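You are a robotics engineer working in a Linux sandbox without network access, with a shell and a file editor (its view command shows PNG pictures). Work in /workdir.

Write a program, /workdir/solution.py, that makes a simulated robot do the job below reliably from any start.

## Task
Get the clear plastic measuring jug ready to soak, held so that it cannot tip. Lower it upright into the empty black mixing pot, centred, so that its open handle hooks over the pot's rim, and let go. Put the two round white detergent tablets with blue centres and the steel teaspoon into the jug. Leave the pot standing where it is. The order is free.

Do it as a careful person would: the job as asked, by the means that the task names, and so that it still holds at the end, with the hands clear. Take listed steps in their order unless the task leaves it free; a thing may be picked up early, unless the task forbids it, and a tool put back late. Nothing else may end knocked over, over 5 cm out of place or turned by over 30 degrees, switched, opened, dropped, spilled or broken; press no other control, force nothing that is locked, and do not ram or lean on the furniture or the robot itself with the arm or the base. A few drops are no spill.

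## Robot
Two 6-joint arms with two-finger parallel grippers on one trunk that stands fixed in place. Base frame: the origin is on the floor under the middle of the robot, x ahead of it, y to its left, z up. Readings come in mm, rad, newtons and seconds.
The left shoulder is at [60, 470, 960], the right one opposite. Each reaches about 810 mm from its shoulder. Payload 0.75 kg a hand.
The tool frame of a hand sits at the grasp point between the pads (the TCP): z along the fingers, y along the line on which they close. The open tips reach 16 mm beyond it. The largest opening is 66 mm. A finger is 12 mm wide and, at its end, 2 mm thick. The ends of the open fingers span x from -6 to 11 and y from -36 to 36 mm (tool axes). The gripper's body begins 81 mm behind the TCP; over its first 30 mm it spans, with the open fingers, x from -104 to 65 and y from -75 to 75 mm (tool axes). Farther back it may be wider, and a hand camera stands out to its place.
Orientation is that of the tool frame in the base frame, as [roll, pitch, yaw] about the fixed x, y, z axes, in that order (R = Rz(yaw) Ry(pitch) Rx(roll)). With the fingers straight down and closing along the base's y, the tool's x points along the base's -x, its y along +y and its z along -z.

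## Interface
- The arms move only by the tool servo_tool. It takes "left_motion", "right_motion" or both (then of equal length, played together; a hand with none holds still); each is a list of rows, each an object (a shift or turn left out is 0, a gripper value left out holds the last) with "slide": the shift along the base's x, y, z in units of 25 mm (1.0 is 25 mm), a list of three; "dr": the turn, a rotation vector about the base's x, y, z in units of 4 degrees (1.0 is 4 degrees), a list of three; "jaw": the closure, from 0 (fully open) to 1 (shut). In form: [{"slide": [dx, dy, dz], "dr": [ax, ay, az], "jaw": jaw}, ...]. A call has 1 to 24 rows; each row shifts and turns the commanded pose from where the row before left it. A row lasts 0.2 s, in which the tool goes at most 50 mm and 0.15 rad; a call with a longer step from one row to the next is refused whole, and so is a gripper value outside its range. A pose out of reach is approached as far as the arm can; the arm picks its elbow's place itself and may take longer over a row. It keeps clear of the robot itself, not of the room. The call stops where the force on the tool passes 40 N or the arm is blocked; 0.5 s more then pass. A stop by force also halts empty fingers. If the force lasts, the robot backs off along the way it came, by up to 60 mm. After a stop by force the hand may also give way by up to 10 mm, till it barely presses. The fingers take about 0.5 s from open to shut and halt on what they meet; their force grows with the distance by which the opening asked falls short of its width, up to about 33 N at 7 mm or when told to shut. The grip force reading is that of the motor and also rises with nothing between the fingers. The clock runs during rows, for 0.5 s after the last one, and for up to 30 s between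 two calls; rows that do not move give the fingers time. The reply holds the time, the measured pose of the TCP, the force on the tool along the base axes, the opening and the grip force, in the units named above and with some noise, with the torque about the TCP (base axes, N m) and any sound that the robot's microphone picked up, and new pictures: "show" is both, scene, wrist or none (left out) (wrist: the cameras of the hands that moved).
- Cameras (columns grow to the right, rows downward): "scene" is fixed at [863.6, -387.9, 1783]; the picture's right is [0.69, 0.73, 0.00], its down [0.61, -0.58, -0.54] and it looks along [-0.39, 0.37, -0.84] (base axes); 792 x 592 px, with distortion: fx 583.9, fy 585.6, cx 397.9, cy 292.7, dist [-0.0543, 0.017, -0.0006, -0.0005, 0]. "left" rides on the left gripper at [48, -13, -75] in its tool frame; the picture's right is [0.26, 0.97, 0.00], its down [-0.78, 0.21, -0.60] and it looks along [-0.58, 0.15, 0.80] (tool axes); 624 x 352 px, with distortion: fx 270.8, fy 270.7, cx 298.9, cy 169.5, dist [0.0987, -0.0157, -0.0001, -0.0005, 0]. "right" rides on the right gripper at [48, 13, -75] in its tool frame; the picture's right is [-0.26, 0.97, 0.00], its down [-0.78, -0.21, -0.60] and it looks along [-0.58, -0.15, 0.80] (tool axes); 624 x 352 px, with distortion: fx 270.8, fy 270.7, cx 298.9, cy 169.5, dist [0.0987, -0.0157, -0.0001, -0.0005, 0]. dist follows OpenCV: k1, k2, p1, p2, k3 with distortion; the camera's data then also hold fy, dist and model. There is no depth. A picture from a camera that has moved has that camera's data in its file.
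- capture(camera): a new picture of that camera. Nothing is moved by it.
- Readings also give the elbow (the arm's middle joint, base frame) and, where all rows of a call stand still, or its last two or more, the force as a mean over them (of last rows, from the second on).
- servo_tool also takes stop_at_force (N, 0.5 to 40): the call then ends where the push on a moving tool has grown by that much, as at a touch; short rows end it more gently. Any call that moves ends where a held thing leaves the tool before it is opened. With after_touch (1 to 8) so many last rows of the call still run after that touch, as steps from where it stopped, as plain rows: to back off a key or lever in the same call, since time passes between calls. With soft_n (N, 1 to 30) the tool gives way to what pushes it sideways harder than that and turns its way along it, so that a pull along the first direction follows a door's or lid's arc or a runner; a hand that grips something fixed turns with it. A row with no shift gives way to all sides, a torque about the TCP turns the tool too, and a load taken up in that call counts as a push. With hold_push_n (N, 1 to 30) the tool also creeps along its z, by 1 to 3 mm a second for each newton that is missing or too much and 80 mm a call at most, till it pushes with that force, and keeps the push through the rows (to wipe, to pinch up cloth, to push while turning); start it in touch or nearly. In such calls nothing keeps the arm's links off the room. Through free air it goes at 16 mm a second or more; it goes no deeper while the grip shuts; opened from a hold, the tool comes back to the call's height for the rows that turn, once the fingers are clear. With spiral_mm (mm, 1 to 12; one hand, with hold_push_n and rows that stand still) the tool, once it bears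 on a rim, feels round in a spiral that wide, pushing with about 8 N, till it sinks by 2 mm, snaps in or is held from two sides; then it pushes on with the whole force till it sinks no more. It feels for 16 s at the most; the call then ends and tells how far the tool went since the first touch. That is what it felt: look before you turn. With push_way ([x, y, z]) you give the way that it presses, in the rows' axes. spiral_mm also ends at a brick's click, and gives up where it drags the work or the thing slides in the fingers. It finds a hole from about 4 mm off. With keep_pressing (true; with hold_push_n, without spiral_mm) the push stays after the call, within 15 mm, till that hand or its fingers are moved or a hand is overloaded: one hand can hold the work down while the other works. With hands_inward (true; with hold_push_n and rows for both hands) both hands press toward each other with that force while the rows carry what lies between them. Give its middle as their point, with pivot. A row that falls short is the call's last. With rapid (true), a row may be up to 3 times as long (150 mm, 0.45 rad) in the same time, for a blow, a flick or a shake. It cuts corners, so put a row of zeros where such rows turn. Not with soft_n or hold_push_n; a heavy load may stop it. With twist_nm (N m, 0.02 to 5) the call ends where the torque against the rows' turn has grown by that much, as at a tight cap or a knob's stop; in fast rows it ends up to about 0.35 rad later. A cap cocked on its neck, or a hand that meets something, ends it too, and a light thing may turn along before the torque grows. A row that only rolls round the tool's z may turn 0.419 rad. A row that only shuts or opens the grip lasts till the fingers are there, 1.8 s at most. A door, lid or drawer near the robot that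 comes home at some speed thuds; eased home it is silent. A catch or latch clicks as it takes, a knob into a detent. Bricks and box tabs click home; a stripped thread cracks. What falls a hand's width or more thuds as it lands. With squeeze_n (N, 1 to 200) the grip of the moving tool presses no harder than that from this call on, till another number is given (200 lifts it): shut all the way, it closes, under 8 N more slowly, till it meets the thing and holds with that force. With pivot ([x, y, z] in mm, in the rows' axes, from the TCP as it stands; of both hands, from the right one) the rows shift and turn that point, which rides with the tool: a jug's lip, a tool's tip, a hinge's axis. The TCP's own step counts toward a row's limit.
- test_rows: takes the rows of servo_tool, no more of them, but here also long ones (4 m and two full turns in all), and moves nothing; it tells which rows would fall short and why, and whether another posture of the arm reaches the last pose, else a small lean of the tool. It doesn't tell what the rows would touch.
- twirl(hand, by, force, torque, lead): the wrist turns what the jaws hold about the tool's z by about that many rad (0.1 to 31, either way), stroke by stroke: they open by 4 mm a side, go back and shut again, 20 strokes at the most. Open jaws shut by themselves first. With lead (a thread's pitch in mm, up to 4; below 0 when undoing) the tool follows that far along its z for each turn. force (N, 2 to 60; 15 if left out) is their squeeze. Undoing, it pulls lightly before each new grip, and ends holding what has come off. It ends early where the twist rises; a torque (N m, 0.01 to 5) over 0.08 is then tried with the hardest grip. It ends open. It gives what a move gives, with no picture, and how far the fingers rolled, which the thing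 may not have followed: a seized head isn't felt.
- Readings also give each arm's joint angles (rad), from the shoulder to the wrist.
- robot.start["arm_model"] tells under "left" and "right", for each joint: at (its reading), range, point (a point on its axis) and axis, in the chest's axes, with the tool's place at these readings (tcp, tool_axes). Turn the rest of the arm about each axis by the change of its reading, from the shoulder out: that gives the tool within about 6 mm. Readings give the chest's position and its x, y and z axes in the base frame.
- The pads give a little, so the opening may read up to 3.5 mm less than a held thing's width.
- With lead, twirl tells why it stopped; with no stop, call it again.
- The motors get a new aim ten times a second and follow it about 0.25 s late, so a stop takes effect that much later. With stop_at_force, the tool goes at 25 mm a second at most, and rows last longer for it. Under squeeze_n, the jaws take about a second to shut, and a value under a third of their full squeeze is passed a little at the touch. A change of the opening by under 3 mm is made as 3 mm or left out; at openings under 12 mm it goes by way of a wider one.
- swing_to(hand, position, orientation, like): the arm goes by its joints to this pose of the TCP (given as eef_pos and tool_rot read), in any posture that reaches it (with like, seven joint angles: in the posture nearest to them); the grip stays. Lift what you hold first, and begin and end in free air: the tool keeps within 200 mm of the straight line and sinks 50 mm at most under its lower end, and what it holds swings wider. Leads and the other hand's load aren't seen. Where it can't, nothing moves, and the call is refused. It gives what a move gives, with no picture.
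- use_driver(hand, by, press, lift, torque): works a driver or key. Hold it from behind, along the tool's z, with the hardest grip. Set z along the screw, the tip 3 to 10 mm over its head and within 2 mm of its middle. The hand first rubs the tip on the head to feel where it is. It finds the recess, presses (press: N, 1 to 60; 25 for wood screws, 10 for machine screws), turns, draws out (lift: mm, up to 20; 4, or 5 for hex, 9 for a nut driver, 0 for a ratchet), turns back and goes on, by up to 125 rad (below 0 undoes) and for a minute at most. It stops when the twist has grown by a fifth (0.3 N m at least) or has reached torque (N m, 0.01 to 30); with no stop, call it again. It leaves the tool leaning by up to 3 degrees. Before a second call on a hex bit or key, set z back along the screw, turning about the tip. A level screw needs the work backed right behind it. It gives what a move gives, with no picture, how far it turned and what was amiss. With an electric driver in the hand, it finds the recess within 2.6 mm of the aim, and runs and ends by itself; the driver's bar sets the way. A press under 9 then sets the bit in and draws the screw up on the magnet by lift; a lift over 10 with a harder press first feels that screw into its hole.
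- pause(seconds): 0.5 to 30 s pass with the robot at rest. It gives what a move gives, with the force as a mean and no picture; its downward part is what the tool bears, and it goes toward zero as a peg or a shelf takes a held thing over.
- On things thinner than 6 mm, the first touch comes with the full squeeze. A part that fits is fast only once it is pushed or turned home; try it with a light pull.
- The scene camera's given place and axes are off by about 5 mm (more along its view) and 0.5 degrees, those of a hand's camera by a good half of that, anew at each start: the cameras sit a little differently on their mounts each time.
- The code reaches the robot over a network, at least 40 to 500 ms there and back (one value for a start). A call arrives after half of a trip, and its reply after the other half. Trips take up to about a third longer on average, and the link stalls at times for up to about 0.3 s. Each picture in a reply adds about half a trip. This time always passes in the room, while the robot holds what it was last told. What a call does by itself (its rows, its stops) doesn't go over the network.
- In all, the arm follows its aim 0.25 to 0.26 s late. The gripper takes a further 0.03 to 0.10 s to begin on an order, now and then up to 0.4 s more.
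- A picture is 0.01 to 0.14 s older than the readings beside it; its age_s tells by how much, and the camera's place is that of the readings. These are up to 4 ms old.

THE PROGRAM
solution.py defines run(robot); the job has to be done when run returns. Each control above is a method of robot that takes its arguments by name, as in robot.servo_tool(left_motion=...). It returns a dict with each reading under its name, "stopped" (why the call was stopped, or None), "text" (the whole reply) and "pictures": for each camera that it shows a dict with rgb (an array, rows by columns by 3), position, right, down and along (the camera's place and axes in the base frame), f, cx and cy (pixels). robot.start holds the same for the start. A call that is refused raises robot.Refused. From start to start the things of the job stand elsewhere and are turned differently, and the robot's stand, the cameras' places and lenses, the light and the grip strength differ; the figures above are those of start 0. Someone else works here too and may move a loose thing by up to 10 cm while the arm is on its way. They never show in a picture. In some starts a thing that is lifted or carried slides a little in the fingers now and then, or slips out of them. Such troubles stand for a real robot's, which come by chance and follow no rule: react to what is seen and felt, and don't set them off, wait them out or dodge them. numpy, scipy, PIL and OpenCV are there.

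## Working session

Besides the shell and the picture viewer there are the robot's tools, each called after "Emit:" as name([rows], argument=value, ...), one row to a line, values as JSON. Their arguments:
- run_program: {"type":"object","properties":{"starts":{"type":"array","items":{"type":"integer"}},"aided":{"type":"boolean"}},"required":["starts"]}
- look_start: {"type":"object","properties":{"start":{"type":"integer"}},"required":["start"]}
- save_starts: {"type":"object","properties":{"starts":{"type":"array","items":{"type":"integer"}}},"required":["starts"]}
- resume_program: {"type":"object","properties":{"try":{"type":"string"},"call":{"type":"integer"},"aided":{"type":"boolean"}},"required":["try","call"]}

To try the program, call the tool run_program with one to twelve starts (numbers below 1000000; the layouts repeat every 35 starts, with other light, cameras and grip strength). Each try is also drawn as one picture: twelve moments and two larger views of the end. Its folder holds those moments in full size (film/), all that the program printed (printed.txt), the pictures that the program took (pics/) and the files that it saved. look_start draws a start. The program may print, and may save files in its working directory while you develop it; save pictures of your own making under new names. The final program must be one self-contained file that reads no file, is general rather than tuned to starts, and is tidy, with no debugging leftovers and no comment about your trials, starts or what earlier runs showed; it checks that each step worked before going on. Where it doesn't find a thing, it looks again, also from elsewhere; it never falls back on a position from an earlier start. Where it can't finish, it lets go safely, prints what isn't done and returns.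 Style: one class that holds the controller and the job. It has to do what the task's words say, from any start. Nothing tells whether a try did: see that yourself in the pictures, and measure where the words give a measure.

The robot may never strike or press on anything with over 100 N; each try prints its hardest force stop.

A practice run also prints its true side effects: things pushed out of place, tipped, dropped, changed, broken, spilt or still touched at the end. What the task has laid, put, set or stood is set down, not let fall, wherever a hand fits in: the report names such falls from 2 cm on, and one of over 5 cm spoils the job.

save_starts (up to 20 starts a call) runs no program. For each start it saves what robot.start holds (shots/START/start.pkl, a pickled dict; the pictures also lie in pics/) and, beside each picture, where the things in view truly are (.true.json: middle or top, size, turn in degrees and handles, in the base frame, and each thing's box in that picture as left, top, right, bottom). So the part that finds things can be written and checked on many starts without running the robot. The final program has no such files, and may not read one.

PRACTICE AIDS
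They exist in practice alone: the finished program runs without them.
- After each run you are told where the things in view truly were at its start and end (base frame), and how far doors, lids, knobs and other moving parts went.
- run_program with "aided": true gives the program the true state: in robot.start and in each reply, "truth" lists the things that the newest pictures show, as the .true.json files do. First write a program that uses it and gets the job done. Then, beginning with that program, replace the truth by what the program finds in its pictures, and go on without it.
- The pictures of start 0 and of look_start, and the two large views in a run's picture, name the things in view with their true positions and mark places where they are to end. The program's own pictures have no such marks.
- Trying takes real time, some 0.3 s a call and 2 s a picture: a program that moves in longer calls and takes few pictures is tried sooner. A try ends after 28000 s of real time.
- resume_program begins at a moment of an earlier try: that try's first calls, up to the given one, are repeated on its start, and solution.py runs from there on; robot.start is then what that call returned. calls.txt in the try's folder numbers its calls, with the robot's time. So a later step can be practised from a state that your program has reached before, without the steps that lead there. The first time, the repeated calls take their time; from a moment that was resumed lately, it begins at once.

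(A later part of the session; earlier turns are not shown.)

```bash
cd /workdir; ls -la . src dev; wc -l src/*
```

```text
.:
total 40
drwxr-xr-x  8 agent agent 4096 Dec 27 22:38 .
drwxr-xr-x 22 root  root  4096 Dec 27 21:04 ..
drwxr-xr-x  3 agent agent 4096 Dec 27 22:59 dev
drwxr-xr-x  2 agent agent 4096 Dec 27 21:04 pics
drwxr-xr-x 13 agent agent 4096 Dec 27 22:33 runs
drwxr-xr-x 42 agent agent 4096 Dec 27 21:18 shots
-rw-r--r--  1 agent agent  600 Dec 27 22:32 solution.py
drwxr-xr-x  2 agent agent 4096 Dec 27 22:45 src
drwxr-xr-x  3 agent agent 4096 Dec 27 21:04 start0

dev:
total 1644
drwxr-xr-x 3 agent agent   4096 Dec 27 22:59 .
drwxr-xr-x 8 agent agent   4096 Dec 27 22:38 ..
drwxr-xr-x 2 agent agent   4096 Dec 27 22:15 __pycache__
-rw-r--r-- 1 agent agent   1065 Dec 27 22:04 an1.py
-rw-r--r-- 1 agent agent   1168 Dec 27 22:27 an2.py
-rw-r--r-- 1 agent agent   1590 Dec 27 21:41 cal1.py
-rw-r--r-- 1 agent agent   1384 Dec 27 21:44 cal2.py
-rw-r--r-- 1 agent agent   2661 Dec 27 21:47 cal3.py
-rw-r--r-- 1 agent agent   1412 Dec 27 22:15 cal4.py
-rw-r--r-- 1 agent agent   2768 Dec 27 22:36 cal5.py
-rw-r--r-- 1 agent agent   2615 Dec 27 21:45 calib.py
-rw-r--r-- 1 agent agent    777 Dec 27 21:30 crop.py
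-rw-r--r-- 1 agent agent   3688 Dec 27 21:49 exp.py
-rw-r--r-- 1 agent agent   3831 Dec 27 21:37 lib.py
-rw-r--r-- 1 agent agent 837063 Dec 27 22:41 m1.png
-rw-r--r-- 1 agent agent 721037 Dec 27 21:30 m2.png
-rw-r--r-- 1 agent agent    369 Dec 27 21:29 mont.py
-rw-r--r-- 1 agent agent   3023 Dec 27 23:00 o1.txt
-rw-r--r-- 1 agent agent   3339 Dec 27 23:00 o2.txt
-rw-r--r-- 1 agent agent    559 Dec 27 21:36 pnp0.py
-rw-r--r-- 1 agent agent    465 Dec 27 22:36 rect.py
-rw-r--r-- 1 agent agent    564 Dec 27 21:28 summ.py
-rw-r--r-- 1 agent agent   1376 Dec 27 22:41 tcol.py
-rw-r--r-- 1 agent agent    714 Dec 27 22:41 tfalse.py
-rw-r--r-- 1 agent agent    676 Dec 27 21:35 tile.py
-rw-r--r-- 1 agent agent    958 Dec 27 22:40 tmap.py
-rw-r--r-- 1 agent agent   2231 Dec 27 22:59 tplan.py
-rw-r--r-- 1 agent agent   1228 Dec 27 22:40 tsearch.py
-rw-r--r-- 1 agent agent  10438 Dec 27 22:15 vision.py

src:
total 68
drwxr-xr-x 2 agent agent  4096 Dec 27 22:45 .
drwxr-xr-x 8 agent agent  4096 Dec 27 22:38 ..
-rw-r--r-- 1 agent agent  2174 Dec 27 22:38 a_geometry.py
-rw-r--r-- 1 agent agent  3713 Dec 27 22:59 b_shapes.py
-rw-r--r-- 1 agent agent 12089 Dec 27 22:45 c_vision.py
-rw-r--r-- 1 agent agent  6903 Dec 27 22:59 d_arm.py
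-rw-r--r-- 1 agent agent 31244 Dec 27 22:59 e_job.py
   83 src/a_geometry.py
   94 src/b_shapes.py
  238 src/c_vision.py
  142 src/d_arm.py
  594 src/e_job.py
 1151 total
```

```bash
cd /workdir; cat src/a_geometry.py src/b_shapes.py src/c_vision.py
```

```text
"""Stands the measuring jug in the mixing pot, then puts the tablets and the teaspoon into it.

Things are found by laying outlines of their shapes over the edges in the pictures. The scene
camera tells roughly where they are; every grasp and release is then steered by a hand's camera,
so that errors in the arm's readings cancel. Lengths are in mm, angles in rad, poses 4 x 4.
"""
import itertools
from types import SimpleNamespace

import cv2
import numpy as np
from scipy.spatial.transform import Rotation

X, Y, Z = np.eye(3)
DEG = np.pi / 180
BENCH = 860.0                                # nominal height of the bench top
WORKSPACE = ((250, 830), (-500, 500))        # x and y that the hands can serve


# ---------------------------------------------------------------- geometry

def norm(v):
    return np.linalg.norm(v, axis=-1)


def unit(v):
    return v / (norm(v)[..., None] + 1e-9)


def dot(a, b):
    return np.sum(a * b, axis=-1, keepdims=True)


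def grid(*axes):
    return np.array(list(itertools.product(*axes)), float)


def heading(v):
    return np.arctan2(v[..., 1], v[..., 0])


def shift(p):
    p = np.asarray(p, float)
    T = np.tile(np.eye(4), p.shape[:-1] + (1, 1))
    T[..., :3, 3] = p
    return T


def turn(axis, angle=1.0):
    v = np.asarray(angle, float)[..., None] * axis
    T = shift(0 * v)
    T[..., :3, :3] = Rotation.from_rotvec(v.reshape(-1, 3)).as_matrix().reshape(v.shape + (3,))
    return T


def place(T):
    return T[..., :3, 3]


def apply(T, points):
    return np.asarray(points, float) @ np.swapaxes(T[..., :3, :3], -1, -2) + (
        place(T)[..., None, :] if np.ndim(points) > 1 else place(T))


def nudged(T, d):
    """T shifted by d[:3] and turned about its own origin by d[3:], both in base axes."""
    return shift(place(T) + d[..., :3]) @ turn(d[..., 3:]) @ shift(-place(T)) @ T


def difference(A, B):
    """The nudge that takes B to A."""
    return np.r_[place(A) - place(B), Rotation.from_matrix(A[:3, :3] @ B[:3, :3].T).as_rotvec()]


def levelled(T):
    return shift(place(T)) @ turn(Z, heading(T[:3, 0]))


def lean(T):
    return np.arccos(np.clip(T[..., 2, 2], -1, 1))


inverse = np.linalg.inv


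# ---------------------------------------------------------------- shapes
# An outline is a table of rows: point, direction, two half axes of the section round the point
# (zero for a sharp edge), the way that it faces (zero if seen from all sides) and a weight.

def edge(points, weight=1.0):
    points = np.asarray(points, float)
    return np.c_[points, unit(np.gradient(points, axis=0)), np.zeros((len(points), 9)),
                 np.full(len(points), weight)]


def circle(count):
    a = (np.arange(count) + 0.5) * 2 * np.pi / count
    return np.c_[np.cos(a), np.sin(a), 0 * a]


def loop(points, weight=1.0):
    return edge(np.r_[points[-1:], points, points[:1]], weight)[1:-1]


def ring(radius, height, count, weight=1.0, solid=False):
    rows = loop(circle(count) * radius + height * Z, weight)
    rows[:, 12:15] = circle(count) * solid
    return rows


def tube(points, wide, thick):
    """Both flanks of a rod whose middle line lies in the x-z plane."""
    rows = edge(points)
    rows[:, 6:9] = np.reshape(wide, (-1, 1)) * Y
    rows[:, 9:12] = np.reshape(thick, (-1, 1)) * np.cross(rows[:, 3:6], Y)
    other = rows.copy()
    other[:, 3:6] *= -1
    return np.r_[rows, other]


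def cone(low, high, count):
    """Flanks of a cone between two pairs of radius and height."""
    radius, height = np.linspace(low, high, count).T
    return tube(np.outer(height, Z), radius, radius)


def jug_body(spout):
    """The jug stands on its origin, with the spout toward -x and the handle toward +x."""
    off = np.abs(heading(-circle(56)))[:, None]
    bulge = spout * np.clip(1 - (np.hypot(off, 0.08) - 0.08) / 0.66, 0, 1) ** 2.3
    return np.r_[ring(58.9 + bulge, JUG_HEIGHT, 56), ring(48.6, 1, 32),
                 cone((50.4, 8), (57.4, 112), 10)]


def spoon_middle(x):
    """The middle line of the spoon, whose bowl lies toward +x."""
    z = np.interp(x, [-70, -52, -38, -15, 10, 24, 30], [4.3, 1.5, 2.6, 8, 11.8, 11, 8])
    return np.stack([x, 0 * x, z], -1)


def spoon_outline():
    c = circle(30)
    bowl = loop(np.c_[47.4 + 21.8 * c[:, 0], 14.5 * c[:, 1] * (1 - 0.09 * c[:, 0]), [8.2] * 30])
    x = np.linspace(-67, 19, 18)
    return np.r_[bowl[c[:, 0] > -0.98], edge([[-70, y, 4.3] for y in (-2, 0, 2)]),
                 tube(spoon_middle(x), np.interp(x, [-66, -45, -15, 10], [5, 4.4, 2.5, 1.4]), 1)]


def finger_outline(opening):
    along = np.linspace(0.06, 0.7, 10)[:, None]
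    front, back = np.array([8, 0, 16.2]), np.array([-1.4, 0, 16.2])
    lines = [(front + 3.1 * Y) * (1 - along) + along * [19.7, 26, -40],
             back * (1 - along) + along * [-21.9, 5.7, -40],
             front + (back - front) * np.linspace(0.2, 0.8, 6)[:, None]]
    return np.concatenate([edge((line + opening / 2 * Y) * [1, side, 1])
                           for line in lines for side in (-1, 1)])


JUG_HEIGHT, POT_HEIGHT = 145.0, 135.0
HANDLE = np.array([[x, 0, 132] for x in (63, 68, 74, 79)]
                  + [[84, 0, 131], [90.5, 0, 127], [94.4, 0, 120]]
                  + [[95, 0, z] for z in np.linspace(113, 37, 8)])
ROUND_JUG = jug_body(0)
OUTLINES = {
    'jug': np.r_[jug_body(11.8), tube(HANDLE, 10.4, 4.8)],
    'pot': np.r_[ring(78.4, POT_HEIGHT, 40), ring(71.2, POT_HEIGHT, 40),
                 ring(60.6, 0, 36, solid=True), cone((61.8, 10), (74.5, 115), 10)],
    'tablet': np.r_[ring(19.4, 15, 32), ring(8.2, 16.6, 24), ring(19, 2, 32, 0.6, solid=True),
                    cone((19.5, 5), (19.5, 11), 3)],
    'spoon': spoon_outline(),
}


def jug_outside(height):
    """What shows of the jug's outline when its base is at this height in the pot."""
    jug = OUTLINES['jug']
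    return jug[(jug[:, 2] + height > POT_HEIGHT + 4) | (jug[:, 0] > 80)]


# ---------------------------------------------------------------- pictures

DIRECTIONS = 12
CLEAR = {'jug': 0.53, 'pot': 0.53, 'tablet': 0.6, 'spoon': 0.6}    # least quality of a true fit


def make_view(picture):
    """A picture with its camera; `free` marks the pixels that may be used."""
    u, _, vt = np.linalg.svd(np.array([picture[k] for k in ('right', 'down', 'along')], float).T)
    rgb = np.asarray(picture['rgb'])
    light = np.log(rgb.astype(np.float32) + 40)
    free = np.zeros(rgb.shape[:2], np.uint8)
    free[4:-4, 4:-4] = 1
    return SimpleNamespace(
        eye=np.array(picture['position'], float), axes=u @ vt, free=free, bright=rgb.max(2) > 90,
        focal=np.array([picture['f'], picture.get('fy', picture['f'])], float),
        centre=np.array([picture['cx'], picture['cy']], float),
        radial=np.array(picture.get('dist', np.zeros(5)), float)[[0, 1, 4]],
        tones=np.dstack([light @ np.float32([0.3, 0.5, 0.2]), light[..., 2] - light[..., 0]]))


def find_edges(view):
    """Adds maps of how much each pixel is a step or a line, one map for each direction."""
    y, x = np.mgrid[-8:9, -8:9]
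    energy = []
    for a in np.arange(DIRECTIONS) * np.pi / DIRECTIONS:
        along, across = x * np.cos(a) + y * np.sin(a), y * np.cos(a) - x * np.sin(a)
        bell = np.exp(-0.5 * (along / 2.8) ** 2 - 0.5 * (across / 1.1) ** 2)
        step, line = bell * across, bell * (across ** 2 - np.average(across ** 2, weights=bell))
        energy.append(sum(cv2.filter2D(view.tones, -1, np.float32(k / np.linalg.norm(k))) ** 2
                          for k in (step, line)))
    energy = np.array(energy)
    lit = (view.free > 0) & view.bright
    plain = lit if lit.sum() > 2000 else view.free > 0
    grain = np.percentile(energy[:, plain][:, ::7], 30, axis=(0, 1))
    energy = energy @ np.float32(1 / (grain + 1e-6))
    view.edges = energy / (cv2.dilate(energy.max(0), np.ones((5, 5), np.uint8)) + 40) * view.free
    usual = cv2.blur(view.edges.mean(0), (11, 11))
    view.contrast = np.array([cv2.GaussianBlur(e, (0, 0), 1) - usual for e in view.edges]) * view.free
    return view


def project(view, points):
    x, y, depth = np.moveaxis((points - view.eye) @ view.axes, -1, 0)
    depth = np.maximum(depth, 1.0)
    r = np.minimum((x * x + y * y) / (depth * depth), 2.5)
    k1, k2, k3 = view.radial
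    scale = (1 + r * (k1 + r * (k2 + r * k3))) / depth
    return np.stack([x * scale, y * scale], -1) * view.focal + view.centre


def pixels(view, uv):
    """Row and column of the nearest pixels."""
    rows, columns = view.free.shape
    return (np.clip(uv[..., 1] + 0.5, 0, rows - 1).astype(int),
            np.clip(uv[..., 0] + 0.5, 0, columns - 1).astype(int))


def hide(view, corners):
    """Leaves out the part of the picture that a convex body covers."""
    share = np.linspace(0, 1, 8)[:, None, None, None]
    points = (corners[:, None] * share + corners * (1 - share)).reshape(-1, 3)
    points = points[(points - view.eye) @ view.axes[:, 2] > 8]
    if len(points):
        hull = cv2.convexHull(np.int32(np.clip(project(view, points), -9000, 9000)))
        cv2.fillConvexPoly(view.free, hull, 0)
        cv2.polylines(view.free, [hull], True, 0, 11)


def trace(view, outline, T):
    """The outline as the view sees it at T: points, normals in the picture, maps and weights."""
    middle, way, wide, thick, facing, weight = np.split(outline, [3, 6, 9, 12, 15], axis=1)
    eye = apply(inverse(T), view.eye)
    points = middle
    for _ in range(3):
        side = np.cross(way, unit(points - eye))
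        a, b = dot(wide, side), dot(thick, side)
        points = middle + (wide * a + thick * b) / (np.hypot(a, b) + 1e-9)
    faces_us = dot(facing, unit(eye - points)) >= 0.1 * dot(facing, facing)
    crosswise = norm(np.cross(way, unit(eye - middle))) > np.where(norm(wide) > 20, 0.5, 0.3)
    run = unit(project(view, apply(T, points + way)) - project(view, apply(T, points)))
    layer = np.rint(heading(run) * DIRECTIONS / np.pi).astype(int) % DIRECTIONS
    return apply(T, points), run[:, ::-1] * [-1, 1], layer, (weight * faces_us)[:, 0] * crosswise


def support(view, outline, T, nudges):
    """How well the picture's edges bear out the outline, for many poses near T."""
    points, _, layer, weight = trace(view, outline, T)
    moved = apply(nudged(shift(place(T)), nudges), points[weight > 0] - place(T))
    found = view.contrast[(layer[weight > 0], *pixels(view, project(view, moved)))]
    return found @ weight[weight > 0] / (weight.sum() + 1e-9)


def fit(views, outline, prior, spread, start, reaches=(3, 3, 2, 2, 2, 1.4, 1.4, 1.4, 1, 1, 1, 1)):
    """Pulls an outline onto the edges. Gives its pose and the share of it that lies on edges."""
    T = start
    for reach in reaches:
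        stiffness = np.diag((spread + 1e-6) ** -2.0)
        pull = stiffness @ difference(prior, T)
        found = seen = whole = 0.0
        for view in views:
            points, normal, layer, weight = trace(view, outline, T)
            uv = project(view, points)
            whole += weight.sum()
            weight = weight * view.free[pixels(view, uv)]
            seen += weight.sum()
            steps = np.linspace(-3, 3, 13 + 2 * int(4 * reach)) * reach
            u, v = np.float32(uv[:, None] + steps[:, None] * normal[:, None]).transpose(2, 0, 1)
            rows, columns = view.free.shape
            strength = cv2.remap(view.edges.reshape(-1, columns), u,
                                 np.clip(v, 0, rows - 1) + np.float32(layer[:, None] * rows),
                                 cv2.INTER_LINEAR) ** 2 * np.exp(-0.5 * (steps / reach) ** 2)
            total = strength.sum(1) * (steps[1] - steps[0])
            weight = weight * total / (total + 0.25)
            found += weight.sum()
            gap = strength @ steps / (strength.sum(1) + 1e-9)
            slope = np.hstack([10 * dot(project(view, points + 0.1 * e) - uv, normal)
                               for e in (X, Y, Z)])
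            slope = np.c_[slope, np.cross(points - place(T), slope)]
            weighted = slope.T * weight / (2 * reach) ** 2
            stiffness, pull = stiffness + weighted @ slope, pull + 1.5 * weighted @ gap
        T = nudged(T, np.linalg.solve(stiffness, pull))
    return T, found / max(seen, 0.35 * whole, 1e-9)


def track(views, outline, prior, spread):
    """The best fit near the prior pose; spread holds six standard deviations."""
    spread = np.array(spread, float)
    middle = shift(outline[:, :3].mean(0))
    outline = np.c_[outline[:, :3] - place(middle), outline[:, 3:]]
    prior = prior @ middle
    draw = np.random.default_rng(0).normal
    nudges = draw(size=(5000, 6)) * spread
    for narrowing in (0.35, 0.15, 0.07, 0.03):
        merit = np.mean([support(view, outline, prior, nudges) for view in views], 0)
        merit -= 0.002 * norm(nudges / (spread + 1e-9)) ** 2
        best = nudges[np.argsort(-merit)[:40]]
        nudges = np.r_[best, np.repeat(best, 40, 0) + draw(size=(1600, 6)) * spread * narrowing]
    T, quality = max((fit(views, outline, prior, spread, nudged(prior, d), (2, 2, 1.4, 1.4, 1, 1, 1, 1))
                      for d in best[[0, 8, 30]]), key=lambda result: result[1])
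    return T @ inverse(middle), quality


def peaks(score, count, apart):
    """Indices of the highest local maxima of a map."""
    top = np.argwhere(score == cv2.dilate(score, np.ones((apart, apart), np.uint8)))
    return top[np.argsort(-score[tuple(top.T)])[:count]]


def tall_spots(view, outline, region):
    """Likely poses on the bench for a tall round thing."""
    step, tile = 4, 20
    xs, ys = (np.arange(low, high, step * tile) + step * tile / 2 for low, high in region)
    offsets = (np.arange(tile) - tile / 2) * step
    nudges = np.c_[grid(offsets, offsets), np.zeros((tile * tile, 4))]
    score = np.block([[support(view, outline, shift([x, y, BENCH]), nudges).reshape(tile, tile)
                       for y in ys] for x in xs])
    return [shift([*(np.min(region, 1) + step * index), BENCH]) for index in peaks(score, 4, 9)]


def flat_spots(view, name, region):
    """Likely poses for a tablet or the spoon, from small patches that stand out from the wood."""
    step = 2
    points = np.dstack(np.meshgrid(*(np.arange(low, high, step) for low, high in region),
                                   BENCH + (15 if name == 'tablet' else 7), indexing='ij'))
    where = pixels(view, project(view, points))
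    free = view.free[where] > 0
    light, blue = np.moveaxis(cv2.GaussianBlur(view.tones, (0, 0), 0.7)[where], -1, 0)
    disc = cv2.getStructuringElement(cv2.MORPH_ELLIPSE, (29, 29))
    paler = cv2.morphologyEx(np.where(free, blue, blue.max()), cv2.MORPH_TOPHAT, disc) * free
    if name == 'tablet':
        return [shift([*points[i, j, :2], BENCH]) for i, j in peaks(cv2.GaussianBlur(paler, (0, 0), 5), 14, 11)]
    darker = cv2.morphologyEx(np.where(free, light, light.min()), cv2.MORPH_BLACKHAT, disc) * free
    wood = blue - paler < np.percentile(blue[free], 10) + 0.13 if free.any() else free
    odd = np.clip(darker / 0.3 + paler / 0.15 - 0.2, 0, 1)
    bowl, handle = cv2.GaussianBlur(odd, (0, 0), 4), cv2.dilate(odd, np.ones((3, 3), np.uint8)) * wood
    spots = np.argwhere(bowl[::2, ::2] > 0.5) * 2
    turns = turn(Z, np.arange(0, 360, 4) * DEG)

    def mean(image, xs, ys):
        offsets = np.rint(apply(turns, grid(xs, ys, [0]))[..., :2] / step).astype(int) + 80
        padded = np.pad(image, 80)
        return sum(padded[spots[:, :1] + o[:, 0], spots[:, 1:] + o[:, 1]]
                   for o in offsets.swapaxes(0, 1)) / offsets.shape[1]

    along = np.arange(-110, -30, 12)
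    merit = (np.minimum(mean(handle, along, [0]), mean(odd, [-12, 0, 12], [-7, 0, 7]))
             - mean(odd, along, [-14, 14]) - 0.3 * mean(odd, [-128, 33], [0]))
    score, yaw = np.zeros_like(odd), np.zeros(odd.shape, int)
    score[tuple(spots.T)], yaw[tuple(spots.T)] = merit.max(1), merit.argmax(1)
    return [shift([*points[i, j, :2], BENCH]) @ turns[yaw[i, j]] @ shift(-47 * X)
            for i, j in peaks(score, 4, 15) if score[i, j] > 0.25]


def looks_like(view, name, T):
    """Whether the colours at T suit the thing: white for a tablet, shiny grey for the spoon."""
    def tones(points):
        where = pixels(view, project(view, apply(T, points)))
        return view.tones[where][view.free[where] > 0]

    c = circle(16)
    if name == 'tablet':
        inner, outer = tones(np.r_[12 * c, 15 * c] + 15 * Z), tones(34 * c)
    elif name == 'spoon':
        inner = tones(np.r_[c * [8, 5, 0], c * [16, 10, 0]] + [47, 0, 8])
        outer = tones(c * [90, 30, 0])
    else:
        return True
    if min(len(inner), len(outer)) < 3:
        return False
    paler = np.median(inner[:, 1]) - np.percentile(outer[:, 1], 25)
    if name == 'tablet':
        return paler > 0.12 and np.median(inner[:, 0]) > np.median(outer[:, 0]) + 0.05
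    return 0.03 < paler < 0.28 and np.ptp(inner[:, 0]) > 0.35


def search(view, name, region=WORKSPACE):
    """The poses at which the named thing is seen standing on the bench, clearest first."""
    outline = OUTLINES[name]
    if name in ('jug', 'pot'):
        spots = tall_spots(view, ROUND_JUG if name == 'jug' else outline, region)
    else:
        spots = flat_spots(view, name, region)
    yaws = {'jug': np.arange(0, 360, 6), 'spoon': np.arange(-6, 7, 2)}.get(name, np.zeros(1)) * DEG
    nudges = np.c_[grid(*[np.arange(-8, 9, 2)] * 2), np.zeros((81, 4))]
    spread = np.array([6, 6, 4, 0.01, 0.01, 0.03 * (len(yaws) > 1)])
    results = []
    for spot in spots:
        poses = spot @ turn(Z, yaws)
        merit = np.array([support(view, outline, T, nudges) for T in poses])
        i, j = np.unravel_index(merit.argmax(), merit.shape)
        start = nudged(poses[i], nudges[j])
        T, quality = fit([view], outline, start, spread, start, (2, 2, 1.4, 1.4, 1, 1, 1, 1))
        if quality > CLEAR[name] and looks_like(view, name, T):
            results.append((quality, T))
    return [T for _, T in sorted(results, key=lambda result: -result[0])]
```

```bash
cd /workdir; cat src/d_arm.py
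```

```text
# ---------------------------------------------------------------- arm and hand

UPPER_ARM, FOREARM, HAND = 305.9, 300.0, 199.7
REACH = 594.0                                # farthest that the wrist goes from the shoulder
LOWEST = np.array([-2.0, -1.5, 0.24, -2.6, 0.3, -3.0])
HIGHEST = np.array([2.0, 1.38, 2.7, 2.6, 2.16, 3.0])
SAG = np.array([0, -10, -10, 0, 6, 0]) / 1000        # how far the joints trail their aim at rest
FRICTION = np.array([2, 16, 7, 4, 5, 3]) / 1000      # and how much more when they move
TIP = np.array([3.3, 0, 16])                 # midway between the fingertips, in tool axes


def attitude(azimuth, tilt, roll):
    """Fingers tilted from straight down toward the azimuth; at no roll the camera is beneath."""
    return turn(Z, azimuth) @ turn(Y, -np.asarray(tilt)) @ np.diag([-1.0, 1, -1, 1]) @ turn(Z, roll)


def to_joints(shoulder, T):
    """Swing, lift of the upper arm, bend of the elbow and the three angles of the wrist."""
    wrist = apply(T, -HAND * Z) - shoulder
    d = np.clip(norm(wrist), 50, UPPER_ARM + FOREARM - 1e-3)
    lift = (np.arctan2(norm(wrist[..., :2]), wrist[..., 2])
            - np.arccos((UPPER_ARM ** 2 + d * d - FOREARM ** 2) / (2 * UPPER_ARM * d)))
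    bend = np.arccos((d * d - UPPER_ARM ** 2 - FOREARM ** 2) / (2 * UPPER_ARM * FOREARM))
    M = turn(Y, -lift - bend) @ turn(Z, -heading(wrist)) @ T
    return np.stack([heading(wrist), lift, bend, heading(M[..., 2]), lean(M),
                     np.arctan2(M[..., 2, 1], -M[..., 2, 0])], -1)


def to_frames(shoulder, q):
    """Poses of the elbow and of the tool."""
    elbow = shift(shoulder) @ turn(Z, q[..., 0]) @ turn(Y, q[..., 1]) @ shift(UPPER_ARM * Z)
    wrist = elbow @ turn(Y, q[..., 2]) @ shift(FOREARM * Z)
    return elbow, wrist @ turn(Z, q[..., 3]) @ turn(Y, q[..., 4]) @ turn(Z, q[..., 5]) @ shift(HAND * Z)


def slack(shoulder, T):
    """How far the joints are from their limits at T; below zero if it cannot be reached."""
    q = to_joints(shoulder, T)
    return np.minimum(q - LOWEST, HIGHEST - q).min(-1)


def pulled_in(shoulder, T):
    """T, drawn level toward the shoulder as far as it must be to be within reach."""
    wrist = apply(T, -HAND * Z) - shoulder
    level = wrist * [1, 1, 0]
    excess = norm(level) - np.sqrt(np.maximum(REACH ** 2 - wrist[..., 2] ** 2, 1e4))
    return shift(-unit(level) * np.maximum(excess, 0)[..., None]) @ T


def finger_parts(opening):
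    """Corners of the convex parts of both fingers, in tool axes."""
    blade = [[8, 0, 16], [-2, 0, 16], [8, 3, 16], [20, 26, -40], [-21, 5, -40], [-21, 26, -40],
             [-27, 6, -58], [22, 32, -56]]
    root = [[31, 4, -48], [27, 27, -50], [33, 4, -62], [28, 30, -62], [0, 6, -62], [0, 6, -48]]
    return [(part + opening / 2 * Y) * [1, side, 1] for part in (blade, root) for side in (-1, 1)]


def hand_points(opening):
    """Points spread over the fingers, the gripper's body and the camera, in tool axes."""
    z = np.linspace(16, -74, 13)
    x_low, x_high, y_low, y_high = (np.interp(-z, [-16, 40, 55], ends) for ends in (
        [-1.4, -22, -33], [8, 20, 33], [0, 5.7, 5], [3, 26, 32]))
    fingers = [np.c_[x, side * (y + opening / 2), z]
               for x in (x_low, x_high) for y in (y_low, y_high) for side in (-1, 1)]
    return np.concatenate([*fingers, grid(np.linspace(-104, 65, 9), np.linspace(-75, 75, 7), [-81]),
                           grid([-104, -20, 65], [-75, 0, 75], [-115]),
                           grid([30, 48, 65], [-32, 0, 32], [-66]),
                           45 * circle(6) - 160 * Z, 40 * circle(6) - HAND * Z])


def rod_gap(points, a, b):
    """Distance of points from the line between a and b."""
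    share = np.clip(dot(points - a, b - a) / dot(b - a, b - a), 0, 1)
    return norm(points - a - share * (b - a))


def drum_gap(points, foot, radius, height):
    """Distance of points from an upright drum; below zero inside it."""
    out, over = norm(points[..., :2] - foot[:2]) - radius, points[..., 2] - foot[2] - height
    return np.hypot(np.maximum(out, 0), np.maximum(over, 0)) + np.minimum(np.maximum(out, over), 0)


DRUMS = {                                    # x, radius and height of drums that hold each thing
    'pot': [(0, 79, POT_HEIGHT)],
    'jug': [(0, 60, JUG_HEIGHT), (-50, 22, JUG_HEIGHT), (82, 20, 138)],
    'tablet': [(0, 20, 17)],
    'spoon': [(55, 16, 11), (38, 15, 11), (10, 6, 13), (-15, 6, 10), (-40, 6, 6), (-63, 7, 6)],
}
BODIES = {                                   # points that stand for each thing when it is held
    'jug': np.r_[50 * circle(12), 56 * circle(8) + 90 * Z, HANDLE[::2] + 5 * X],
    'tablet': np.r_[20 * circle(8), 20 * circle(8) + 16 * Z],
    'spoon': np.r_[spoon_middle(np.linspace(-70, 70, 11)), [[47, 15, 8], [47, -15, 8]]],
}
OPENING = {'jug': 40.0, 'tablet': 64.0, 'spoon': 26.0}       # of the fingers as they come down
HELD_OPENING = {'jug': (1.0, 12), 'tablet': (12, 44), 'spoon': (0.5, 16)}


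def rim_grasps():
    """Tool poses, in the jug's frame, that pinch its wall with the camera on top."""
    angle, side, tilt = grid([a for a in range(0, 360, 6) if abs(a - 180) > 38], [-1, 1],
                             range(24, 58, 3)).T
    tilt, depth = tilt * DEG, 13.0
    ahead = np.minimum(0.375 * (depth + 4.7 * np.sin(tilt)) * np.tan(tilt + 20 * DEG), 19)
    tip = np.stack([-ahead ** 2 / 232, side * ahead, 0 * ahead - depth], -1)
    return (turn(Z, angle * DEG) @ shift([58.5, 0, JUG_HEIGHT]) @ turn(Y, 3.8 * DEG) @ shift(tip)
            @ attitude(side * np.pi / 2, tilt, np.pi) @ shift(-TIP))


def tablet_grasps():
    azimuth, tilt, roll = grid(range(0, 360, 10), range(0, 56, 3), [0, 180]).T * DEG
    return shift(6 * Z) @ attitude(azimuth, tilt, roll) @ shift(-TIP)


def spoon_grasps():
    """Tool poses that pinch the spoon's neck by its edges, with the fingertips on the bench."""
    cant, azimuth, tilt, roll = grid(range(-45, 46, 3), [0, 180], range(0, 46, 5), [0, 180]).T * DEG
    R = turn(X, cant) @ attitude(azimuth, tilt, roll)
    neck = spoon_middle(np.where(azimuth == 0, -12 + 20 * np.abs(cant), 6))
    lowest = apply(R, grid([-4.7, 4.7], [-6, 6], [0]))[..., 2].min(-1)
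    bite = (neck[:, 2] + lowest) / -R[:, 2, 2]
    return shift(neck) @ R @ shift(bite[:, None] * Z - TIP)


def mouth_floor(points, margin=11):
    """The lowest height that points may take when they are lowered into or beside the jug."""
    r = norm(points[..., :2]) + margin
    return np.where(r < 57, np.maximum(36, (r - 48) * JUG_HEIGHT / 9),
                    np.where(r < 103 + 2 * margin, JUG_HEIGHT + margin, 20))


def shortfall(value, wanted):
    return np.maximum(wanted - value, 0)


def strain(room):
    """The cost of a pose that leaves the joints only so much slack."""
    return 300 * shortfall(room, 0.35) ** 2 + 1000 * (room < 0.02)


GRASPS = {'jug': rim_grasps(), 'tablet': tablet_grasps(), 'spoon': spoon_grasps()}
```

```bash
cd /workdir; sed -n 1,330p src/e_job.py
```

```text
# ---------------------------------------------------------------- controller and job

SEAT = 21.0              # height of the jug's base above the pot's when it is home
OFF_CENTRE = 4.0         # the room between pot and jug is even with the jug this far toward its handle
OVER_RIM = POT_HEIGHT + 27


class SoakJob:
    """A step that fails raises RuntimeError; the job then makes things safe, looks and tries anew."""

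    def __init__(self, robot):
        self.robot = robot
        self.reading = robot.start
        self.things = []
        self.seat = None                     # the jug's pose in the pot's frame, once it is there
        self.left_to_do = {'tablet': 2, 'spoon': 1}
        self.arms = [self.make_arm(side) for side in ('left', 'right')]
        self.scene_eye = np.array(robot.start['pictures']['scene']['position'], float)

    # ------------------------------------------------------------ moving

    def make_arm(self, side):
        start = self.robot.start
        shoulder = (np.array(start['chest position'])
                    + np.array(start['arm_model'][side]['point'][1]) @ np.array(start['chest axes']))
        arm = SimpleNamespace(side=side, shoulder=shoulder, held=None, grip=None, taken_at=None)
        arm.home = shift(shoulder + [240, 0, 200]) @ attitude(0, 0, 0)
        arm.aim, arm.lag, arm.drag = self.tool(arm), SAG.copy(), np.zeros(6)
        arm.camera = self.camera_mount(arm, start['pictures'][side])
        return arm

    def other(self, arm):
        return self.arms[arm is self.arms[0]]

    def tool(self, arm):
        roll, pitch, yaw = self.reading[arm.side + '_tool_rot']
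        return shift(self.reading[arm.side + '_eef_pos']) @ turn(Z, yaw) @ turn(Y, pitch) @ turn(X, roll)

    def opening(self, arm):
        return self.reading[arm.side + '_width']

    def send(self, arm, rows, **options):
        for first in range(0, len(rows), 24):
            self.reading = self.robot.servo_tool(
                **{arm.side + '_motion': rows[first:first + 24]}, **options)
            if self.reading['stopped']:
                arm.aim, arm.lag = self.tool(arm), SAG.copy()
                raise RuntimeError(self.reading['stopped'])

    def set_fingers(self, arm, opening, squeeze=200):
        self.send(arm, [{'jaw': 1 - opening / 66}, {}], squeeze_n=squeeze)

    def follow(self, arm, path, learn=0.7):
        """Runs through joint angles, aiming beyond them by what the joints are known to trail."""
        before, rows = to_joints(arm.shoulder, self.tool(arm)), []
        for q in path:
            arm.drag = np.clip(arm.drag + (q - before) / 0.003, -1, 1)
            before, angles = q, q + arm.lag + FRICTION * arm.drag
            angles[2] = max(angles[2], 0.12)
            aim = to_frames(arm.shoulder, angles)[1]
            d = difference(aim, arm.aim)
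            count = int(max(norm(d[:3]) / 48, norm(d[3:]) / 0.145)) + 1
            rows += [{'slide': (d[:3] / 25 / count).tolist(),
                      'dr': (d[3:] / (4 * DEG) / count).tolist()}] * count
            arm.aim = aim
        self.send(arm, rows)
        short = path[-1] - to_joints(arm.shoulder, self.tool(arm))
        arm.lag = np.clip(arm.lag + learn * short, -0.07, 0.07)

    def paced(self, arm, path, pace):
        """The same path of joint angles, in steps of at most `pace` mm, with gentle ends."""
        poses = to_frames(arm.shoulder, path)[1]
        steps = np.array([difference(b, a) for a, b in zip(poses, poses[1:])])
        way = np.r_[0, np.cumsum(np.maximum(norm(steps[:, :3]), 300 * norm(steps[:, 3:])) + 1e-6)]
        count = int(way[-1] / pace) + 3
        speed = np.minimum(np.minimum(np.arange(count) + 0.7, count - 0.3 - np.arange(count)), 2.7)
        at = np.cumsum(speed) / speed.sum() * way[-1]
        return np.stack([np.interp(at, way, angles) for angles in path.T], -1)

    def go_through(self, arm, poses, pace, learn=0.7):
        if slack(arm.shoulder, poses[-1]) < -0.04:
            raise RuntimeError('a pose is out of reach')
        path = to_joints(arm.shoulder, np.array([self.tool(arm), *poses]))
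        self.follow(arm, self.paced(arm, path, pace), learn)

    def glide(self, arm, goal, pace=12, within=None, learn=0.7):
        """Moves the tool straight to the goal, and corrects until it is within so many mm."""
        start = self.tool(arm)
        steps = np.linspace(0, 1, 9)[1:, None] * difference(goal, start)
        self.go_through(arm, nudged(start, steps), pace, learn)
        for _ in range(6 if within else 0):
            d = difference(goal, self.tool(arm))
            if max(norm(d[:3]), 120 * norm(d[3:])) < within:
                break
            self.follow(arm, [to_joints(arm.shoulder, goal)])

    def feel_down(self, arm, goal, beyond):
        """Lowers the tool in small steps until something bears it, at most so far beyond the goal."""
        for height in np.arange(place(self.tool(arm))[2] - place(goal)[2] - 2, -beyond - 5, -2):
            step = shift(height * Z) @ goal
            self.follow(arm, [to_joints(arm.shoulder, step)], learn=0)
            if place(self.tool(arm))[2] - place(step)[2] > 4.5:
                break

    def travel(self, arm, goal):
        """Takes the hand to the goal, rising as far as it must to keep clear of everything."""
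        start, points = self.tool(arm), self.body(arm)
        routes = []
        for level in np.arange(BENCH, BENCH + 400, 30):
            raised = [pulled_in(arm.shoulder, shift(max(level - place(T)[2], 0) * Z) @ T)
                      for T in (start, goal)]
            q = to_joints(arm.shoulder, np.array([start, *raised, goal]))
            path = np.concatenate([np.linspace(a, b, 16) for a, b in zip(q, q[1:])])
            poses = to_frames(arm.shoulder, path)[1]
            gaps = self.clearance(arm, apply(poses, points))
            from_ends = np.minimum(norm(place(poses - start)), norm(place(poses - goal)))
            wanted = np.minimum(min(gaps[0], gaps[-1]) - 1 + from_ends / 3, 45)
            routes.append((min((gaps - wanted).min(), 0), -level, path))
            if routes[-1][0] == 0:
                break
        self.follow(arm, self.paced(arm, max(routes, key=lambda route: route[:2])[2],
                                    24 if arm.held else 36))

    def park(self, arm):
        if norm(place(self.tool(arm) - arm.home)) > 40:
            self.travel(arm, arm.home)

    # ------------------------------------------------------------ room to move

    def thing(self, name):
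        return next((thing for thing in self.things if thing.name == name), None)

    def body(self, arm):
        """Points on the hand and on what it holds, in tool axes."""
        held = [apply(arm.grip, BODIES[arm.held.name])] if arm.held else []
        return np.concatenate([hand_points(self.opening(arm)), *held])

    def arm_gap(self, arm, T, points):
        """Distance of points from an arm whose tool is at T."""
        elbow = place(to_frames(arm.shoulder, to_joints(arm.shoulder, T))[0])
        wrist, body, tip = apply(T, [[0, 0, -HAND], [-20, 0, -110], TIP])
        return np.minimum.reduce([rod_gap(points, elbow, wrist) - 45, norm(points - body) - 110,
                                  rod_gap(points, wrist, tip) - 45])

    def clearance(self, arm, points, but=(), bench=True):
        """For each set of points, its least distance from the things, the bench and the other arm."""
        gaps = [self.arm_gap(self.other(arm), self.tool(self.other(arm)), points)]
        gaps += [points[..., 2] - BENCH] if bench else []
        for thing in self.things:
            if not any(thing is t for t in (arm.held, *but)):
                gaps += [drum_gap(points, apply(thing.pose, x * X), radius, height)
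                         for x, radius, height in DRUMS[thing.name]]
        return np.min([gap.min(-1) for gap in gaps], 0)

    # ------------------------------------------------------------ seeing

    def camera_mount(self, arm, picture):
        """The camera's pose in tool axes, corrected by where it sees the fingertips."""
        view, T = find_edges(make_view(picture)), self.tool(arm)
        fingers, quality = track([view], finger_outline(self.opening(arm)), T, [2.5] * 3 + [0.004] * 3)
        camera = shift(view.eye - (place(fingers - T) if quality > 0.55 else 0))
        camera[:3, :3] = view.axes
        return inverse(T) @ camera

    def look(self, viewer=None):
        """A view from an arm's camera, or from the scene camera, with the robot masked out."""
        name = viewer.side if viewer else 'scene'
        view = make_view(self.robot.capture(camera=name)['pictures'][name])
        for arm in self.arms:
            T = self.tool(arm)
            if arm is viewer:
                view.eye = place(T @ arm.camera)
            else:
                elbow = to_frames(arm.shoulder, to_joints(arm.shoulder, T))[0]
                around = grid([-35, 35], [-35, 35], [-35, 35])
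                hide(view, np.r_[place(elbow) + around, apply(T, around - HAND * Z)])
                hide(view, apply(T, np.r_[grid([-35, 65], [-75, 75], [-75]), around - HAND * Z]))
            for part in finger_parts(self.opening(arm)):
                hide(view, apply(T, part))
        return find_edges(view)

    def viewpoints(self, arm, target, distance, aim=(0, -0.1, 1)):
        """Tool poses from which the hand's camera sees the target, with their sights and costs."""
        azimuth, tilt, roll = grid(range(-75, 76, 15), range(-24, 73, 8), range(-150, 181, 30)).T * DEG
        R = attitude(heading(target - arm.shoulder) + azimuth, tilt, roll)
        sights = apply(R, arm.camera[:3, :3] @ unit(np.array(aim, float)))
        poses = shift(target - distance * sights - apply(R, place(arm.camera))) @ R
        keep = (slack(arm.shoulder, poses) > 0.1) & (sights[:, 2] < -0.1)
        poses, sights = poses[keep], sights[keep]
        points = apply(poses, self.body(arm)[::3])
        costs = shortfall(self.clearance(arm, points), 60) ** 2 / 10
        return poses, sights, costs

    def effort(self, arm, poses, start):
        """A measure of how far the joints turn between two poses."""
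        return norm(to_joints(arm.shoulder, poses) - to_joints(arm.shoulder, start))

    def go_and_look(self, arm, target, distance, like, seen=(), aim=(0, -0.1, 1)):
        """Looks down at the target from a pose that is much like the given one."""
        poses, sights, costs = self.viewpoints(arm, target, distance, aim)
        if not len(poses):
            raise RuntimeError('the hand cannot look there')
        lines = target - sights[:, None] * np.linspace(40, distance, 8)[:, None]
        costs += (shortfall(self.clearance(arm, lines, seen, bench=False), 30)
                  + 40 * (1 + sights[:, 2]) + 15 * self.effort(arm, poses, like))
        self.travel(arm, poses[costs.argmin()])
        return self.look(arm)

    def refind(self, view, name, prior, off, askew=0.03):
        """The thing's pose in a view, if it is about `off` mm from where it was expected."""
        spread = [off, off, off * 0.7, askew, askew, (askew + 0.02) * (name in ('jug', 'spoon'))]
        T, quality = track([view], OUTLINES[name], prior, spread)
        return T if quality > CLEAR[name] - 0.05 and looks_like(view, name, T) else None

    def bench_views(self):
        """Views of the bench: first the scene camera's, then the hands' from several places."""
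        for arm in self.arms:
            self.park(arm)
        yield self.look()
        for x, inward in ((560, 330), (420, 430), (680, 250), (520, 120)):
            for arm in self.arms:
                target = np.array([x, arm.shoulder[1] - inward * np.sign(arm.shoulder[1]), BENCH])
                yield self.go_and_look(arm, target, 400, arm.home)
                self.park(arm)

    def note(self, view, wanted):
        """Adds what the view shows of the wanted things, up to so many of each. True if none is missing."""
        for name, count in wanted.items():
            for T in search(view, name):
                new = all(norm(place(T - thing.pose)[:2]) > {name: 38, 'pot': 75}.get(thing.name, 0)
                          for thing in self.things)
                if new and self.count(name) < count:
                    self.things.append(SimpleNamespace(name=name, pose=levelled(T)))
        return all(self.count(name) >= count for name, count in wanted.items())

    def count(self, name):
        return sum(thing.name == name for thing in self.things)

    def survey(self, needed):
        """Finds everything anew, and keeps looking while one of the needed things is missing."""
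        self.things = []
        for view in self.bench_views():
            if not self.thing('pot') and self.note(view, {'pot': 1}):
                self.note_seat(view)
            self.note(view, {'jug': 1, 'tablet': 2, 'spoon': 1})
            if all(self.count(name) >= count for name, count in needed.items()):
                return

    def note_seat(self, view):
        """Sees whether the jug is in the pot, and how it sits there."""
        pot, outline = self.thing('pot').pose, jug_outside(SEAT)
        poses = pot @ turn(Z, np.arange(0, 360, 6) * DEG) @ shift([OFF_CENTRE, 0, SEAT])
        nudges = np.c_[grid(*[np.arange(-6, 7, 2)] * 3), np.zeros((343, 3))]
        likeliest = max(poses, key=lambda T: support(view, outline, T, nudges).max())
        T, quality = track([view], outline, likeliest, [4, 4, 6, 0.03, 0.03, 0.05])
        self.seat = inverse(pot) @ T if quality > CLEAR['jug'] else None
        if self.seat is not None:
            self.things.append(SimpleNamespace(name='jug', pose=T))

    # ------------------------------------------------------------ taking and letting go

    def grasp_costs(self, arm, thing):
        """The grasps of a thing that the arm can reach, with a cost for each."""
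        grasps = GRASPS[thing.name]
        poses = thing.pose @ grasps
        room = np.minimum(slack(arm.shoulder, poses), slack(arm.shoulder, poses @ shift(-60 * Z)))
        grasps, poses, room = grasps[room > 0.02], poses[room > 0.02], room[room > 0.02]
        hand = hand_points(OPENING[thing.name])
        points = apply(poses, hand)
        gap = np.minimum(self.clearance(arm, points, [thing], bench=False),
                         points[:, hand[:, 2] < -50, 2].min(-1) - place(thing.pose)[2] + 4)
        if thing.name == 'jug':
            top_bar = apply(thing.pose, [HANDLE[0], HANDLE[6]])
            gap = np.minimum(gap, rod_gap(points, *top_bar).min(-1) - 6)
        costs = strain(room) + shortfall(gap, 18) ** 2 / 3 + 1000 * (gap < 4)
        return grasps, costs + 2 * self.effort(arm, poses, arm.home)

    def size_up(self, arm, thing, grasp):
        """Takes a first look at a thing from the hand that is to grasp it."""
        self.set_fingers(arm, 66)
        middle = apply(thing.pose, BODIES[thing.name]).mean(0)
        view = self.go_and_look(arm, middle, 300 if thing.name == 'jug' else 220,
                                thing.pose @ grasp, [thing])
        self.follow_up(view, thing, 14, 0.04)

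    def follow_up(self, view, thing, off, askew):
        T = self.refind(view, thing.name, thing.pose, off, askew)
        if T is None:
            raise RuntimeError(f'the {thing.name} is not where it was')
        thing.pose = T

    def close_in(self, arm, thing, grasp, far, near):
        """Brings the open fingers to within `near` mm of the grasp, looking again as they come."""
        self.travel(arm, thing.pose @ grasp @ shift(-far * Z))
        self.follow_up(self.look(arm), thing, 7, 0.025)
        for _ in range(3):
            before = thing.pose @ grasp
            self.glide(arm, before @ shift(-near * Z), within=2.5)
            self.follow_up(self.look(arm), thing, 3, 0.012)
            if norm(apply(thing.pose @ grasp, TIP) - apply(before, TIP)) < 5:
                break
        self.set_fingers(arm, OPENING[thing.name])

    def holds(self, arm, name):
        low, high = HELD_OPENING[name]
        return low < self.opening(arm) < high

    def check_grip(self, arm):
        if not self.holds(arm, arm.held.name):
            raise RuntimeError(f'the {arm.held.name} is not in the fingers')

    def grip(self, arm, thing, grasp):
        self.set_fingers(arm, 0, 18 if thing.name == 'tablet' else 200)
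        arm.held, arm.grip, arm.taken_at = thing, inverse(grasp), self.tool(arm)
        self.check_grip(arm)

    def let_go(self, arm):
        self.set_fingers(arm, min(self.opening(arm) + (9 if self.opening(arm) > 20 else 15), 66))
        arm.held = None

    def rise(self, arm, by):
        lifts = shift(np.linspace(0, by, 7)[1:, None] * Z)
        self.go_through(arm, pulled_in(arm.shoulder, lifts @ self.tool(arm)), 14)

    def put_back(self, arm):
        """Sets what the hand holds down where it was taken."""
        above = shift(25 * Z) @ arm.taken_at
        if norm(place(self.tool(arm) - arm.taken_at)) > 60:
```

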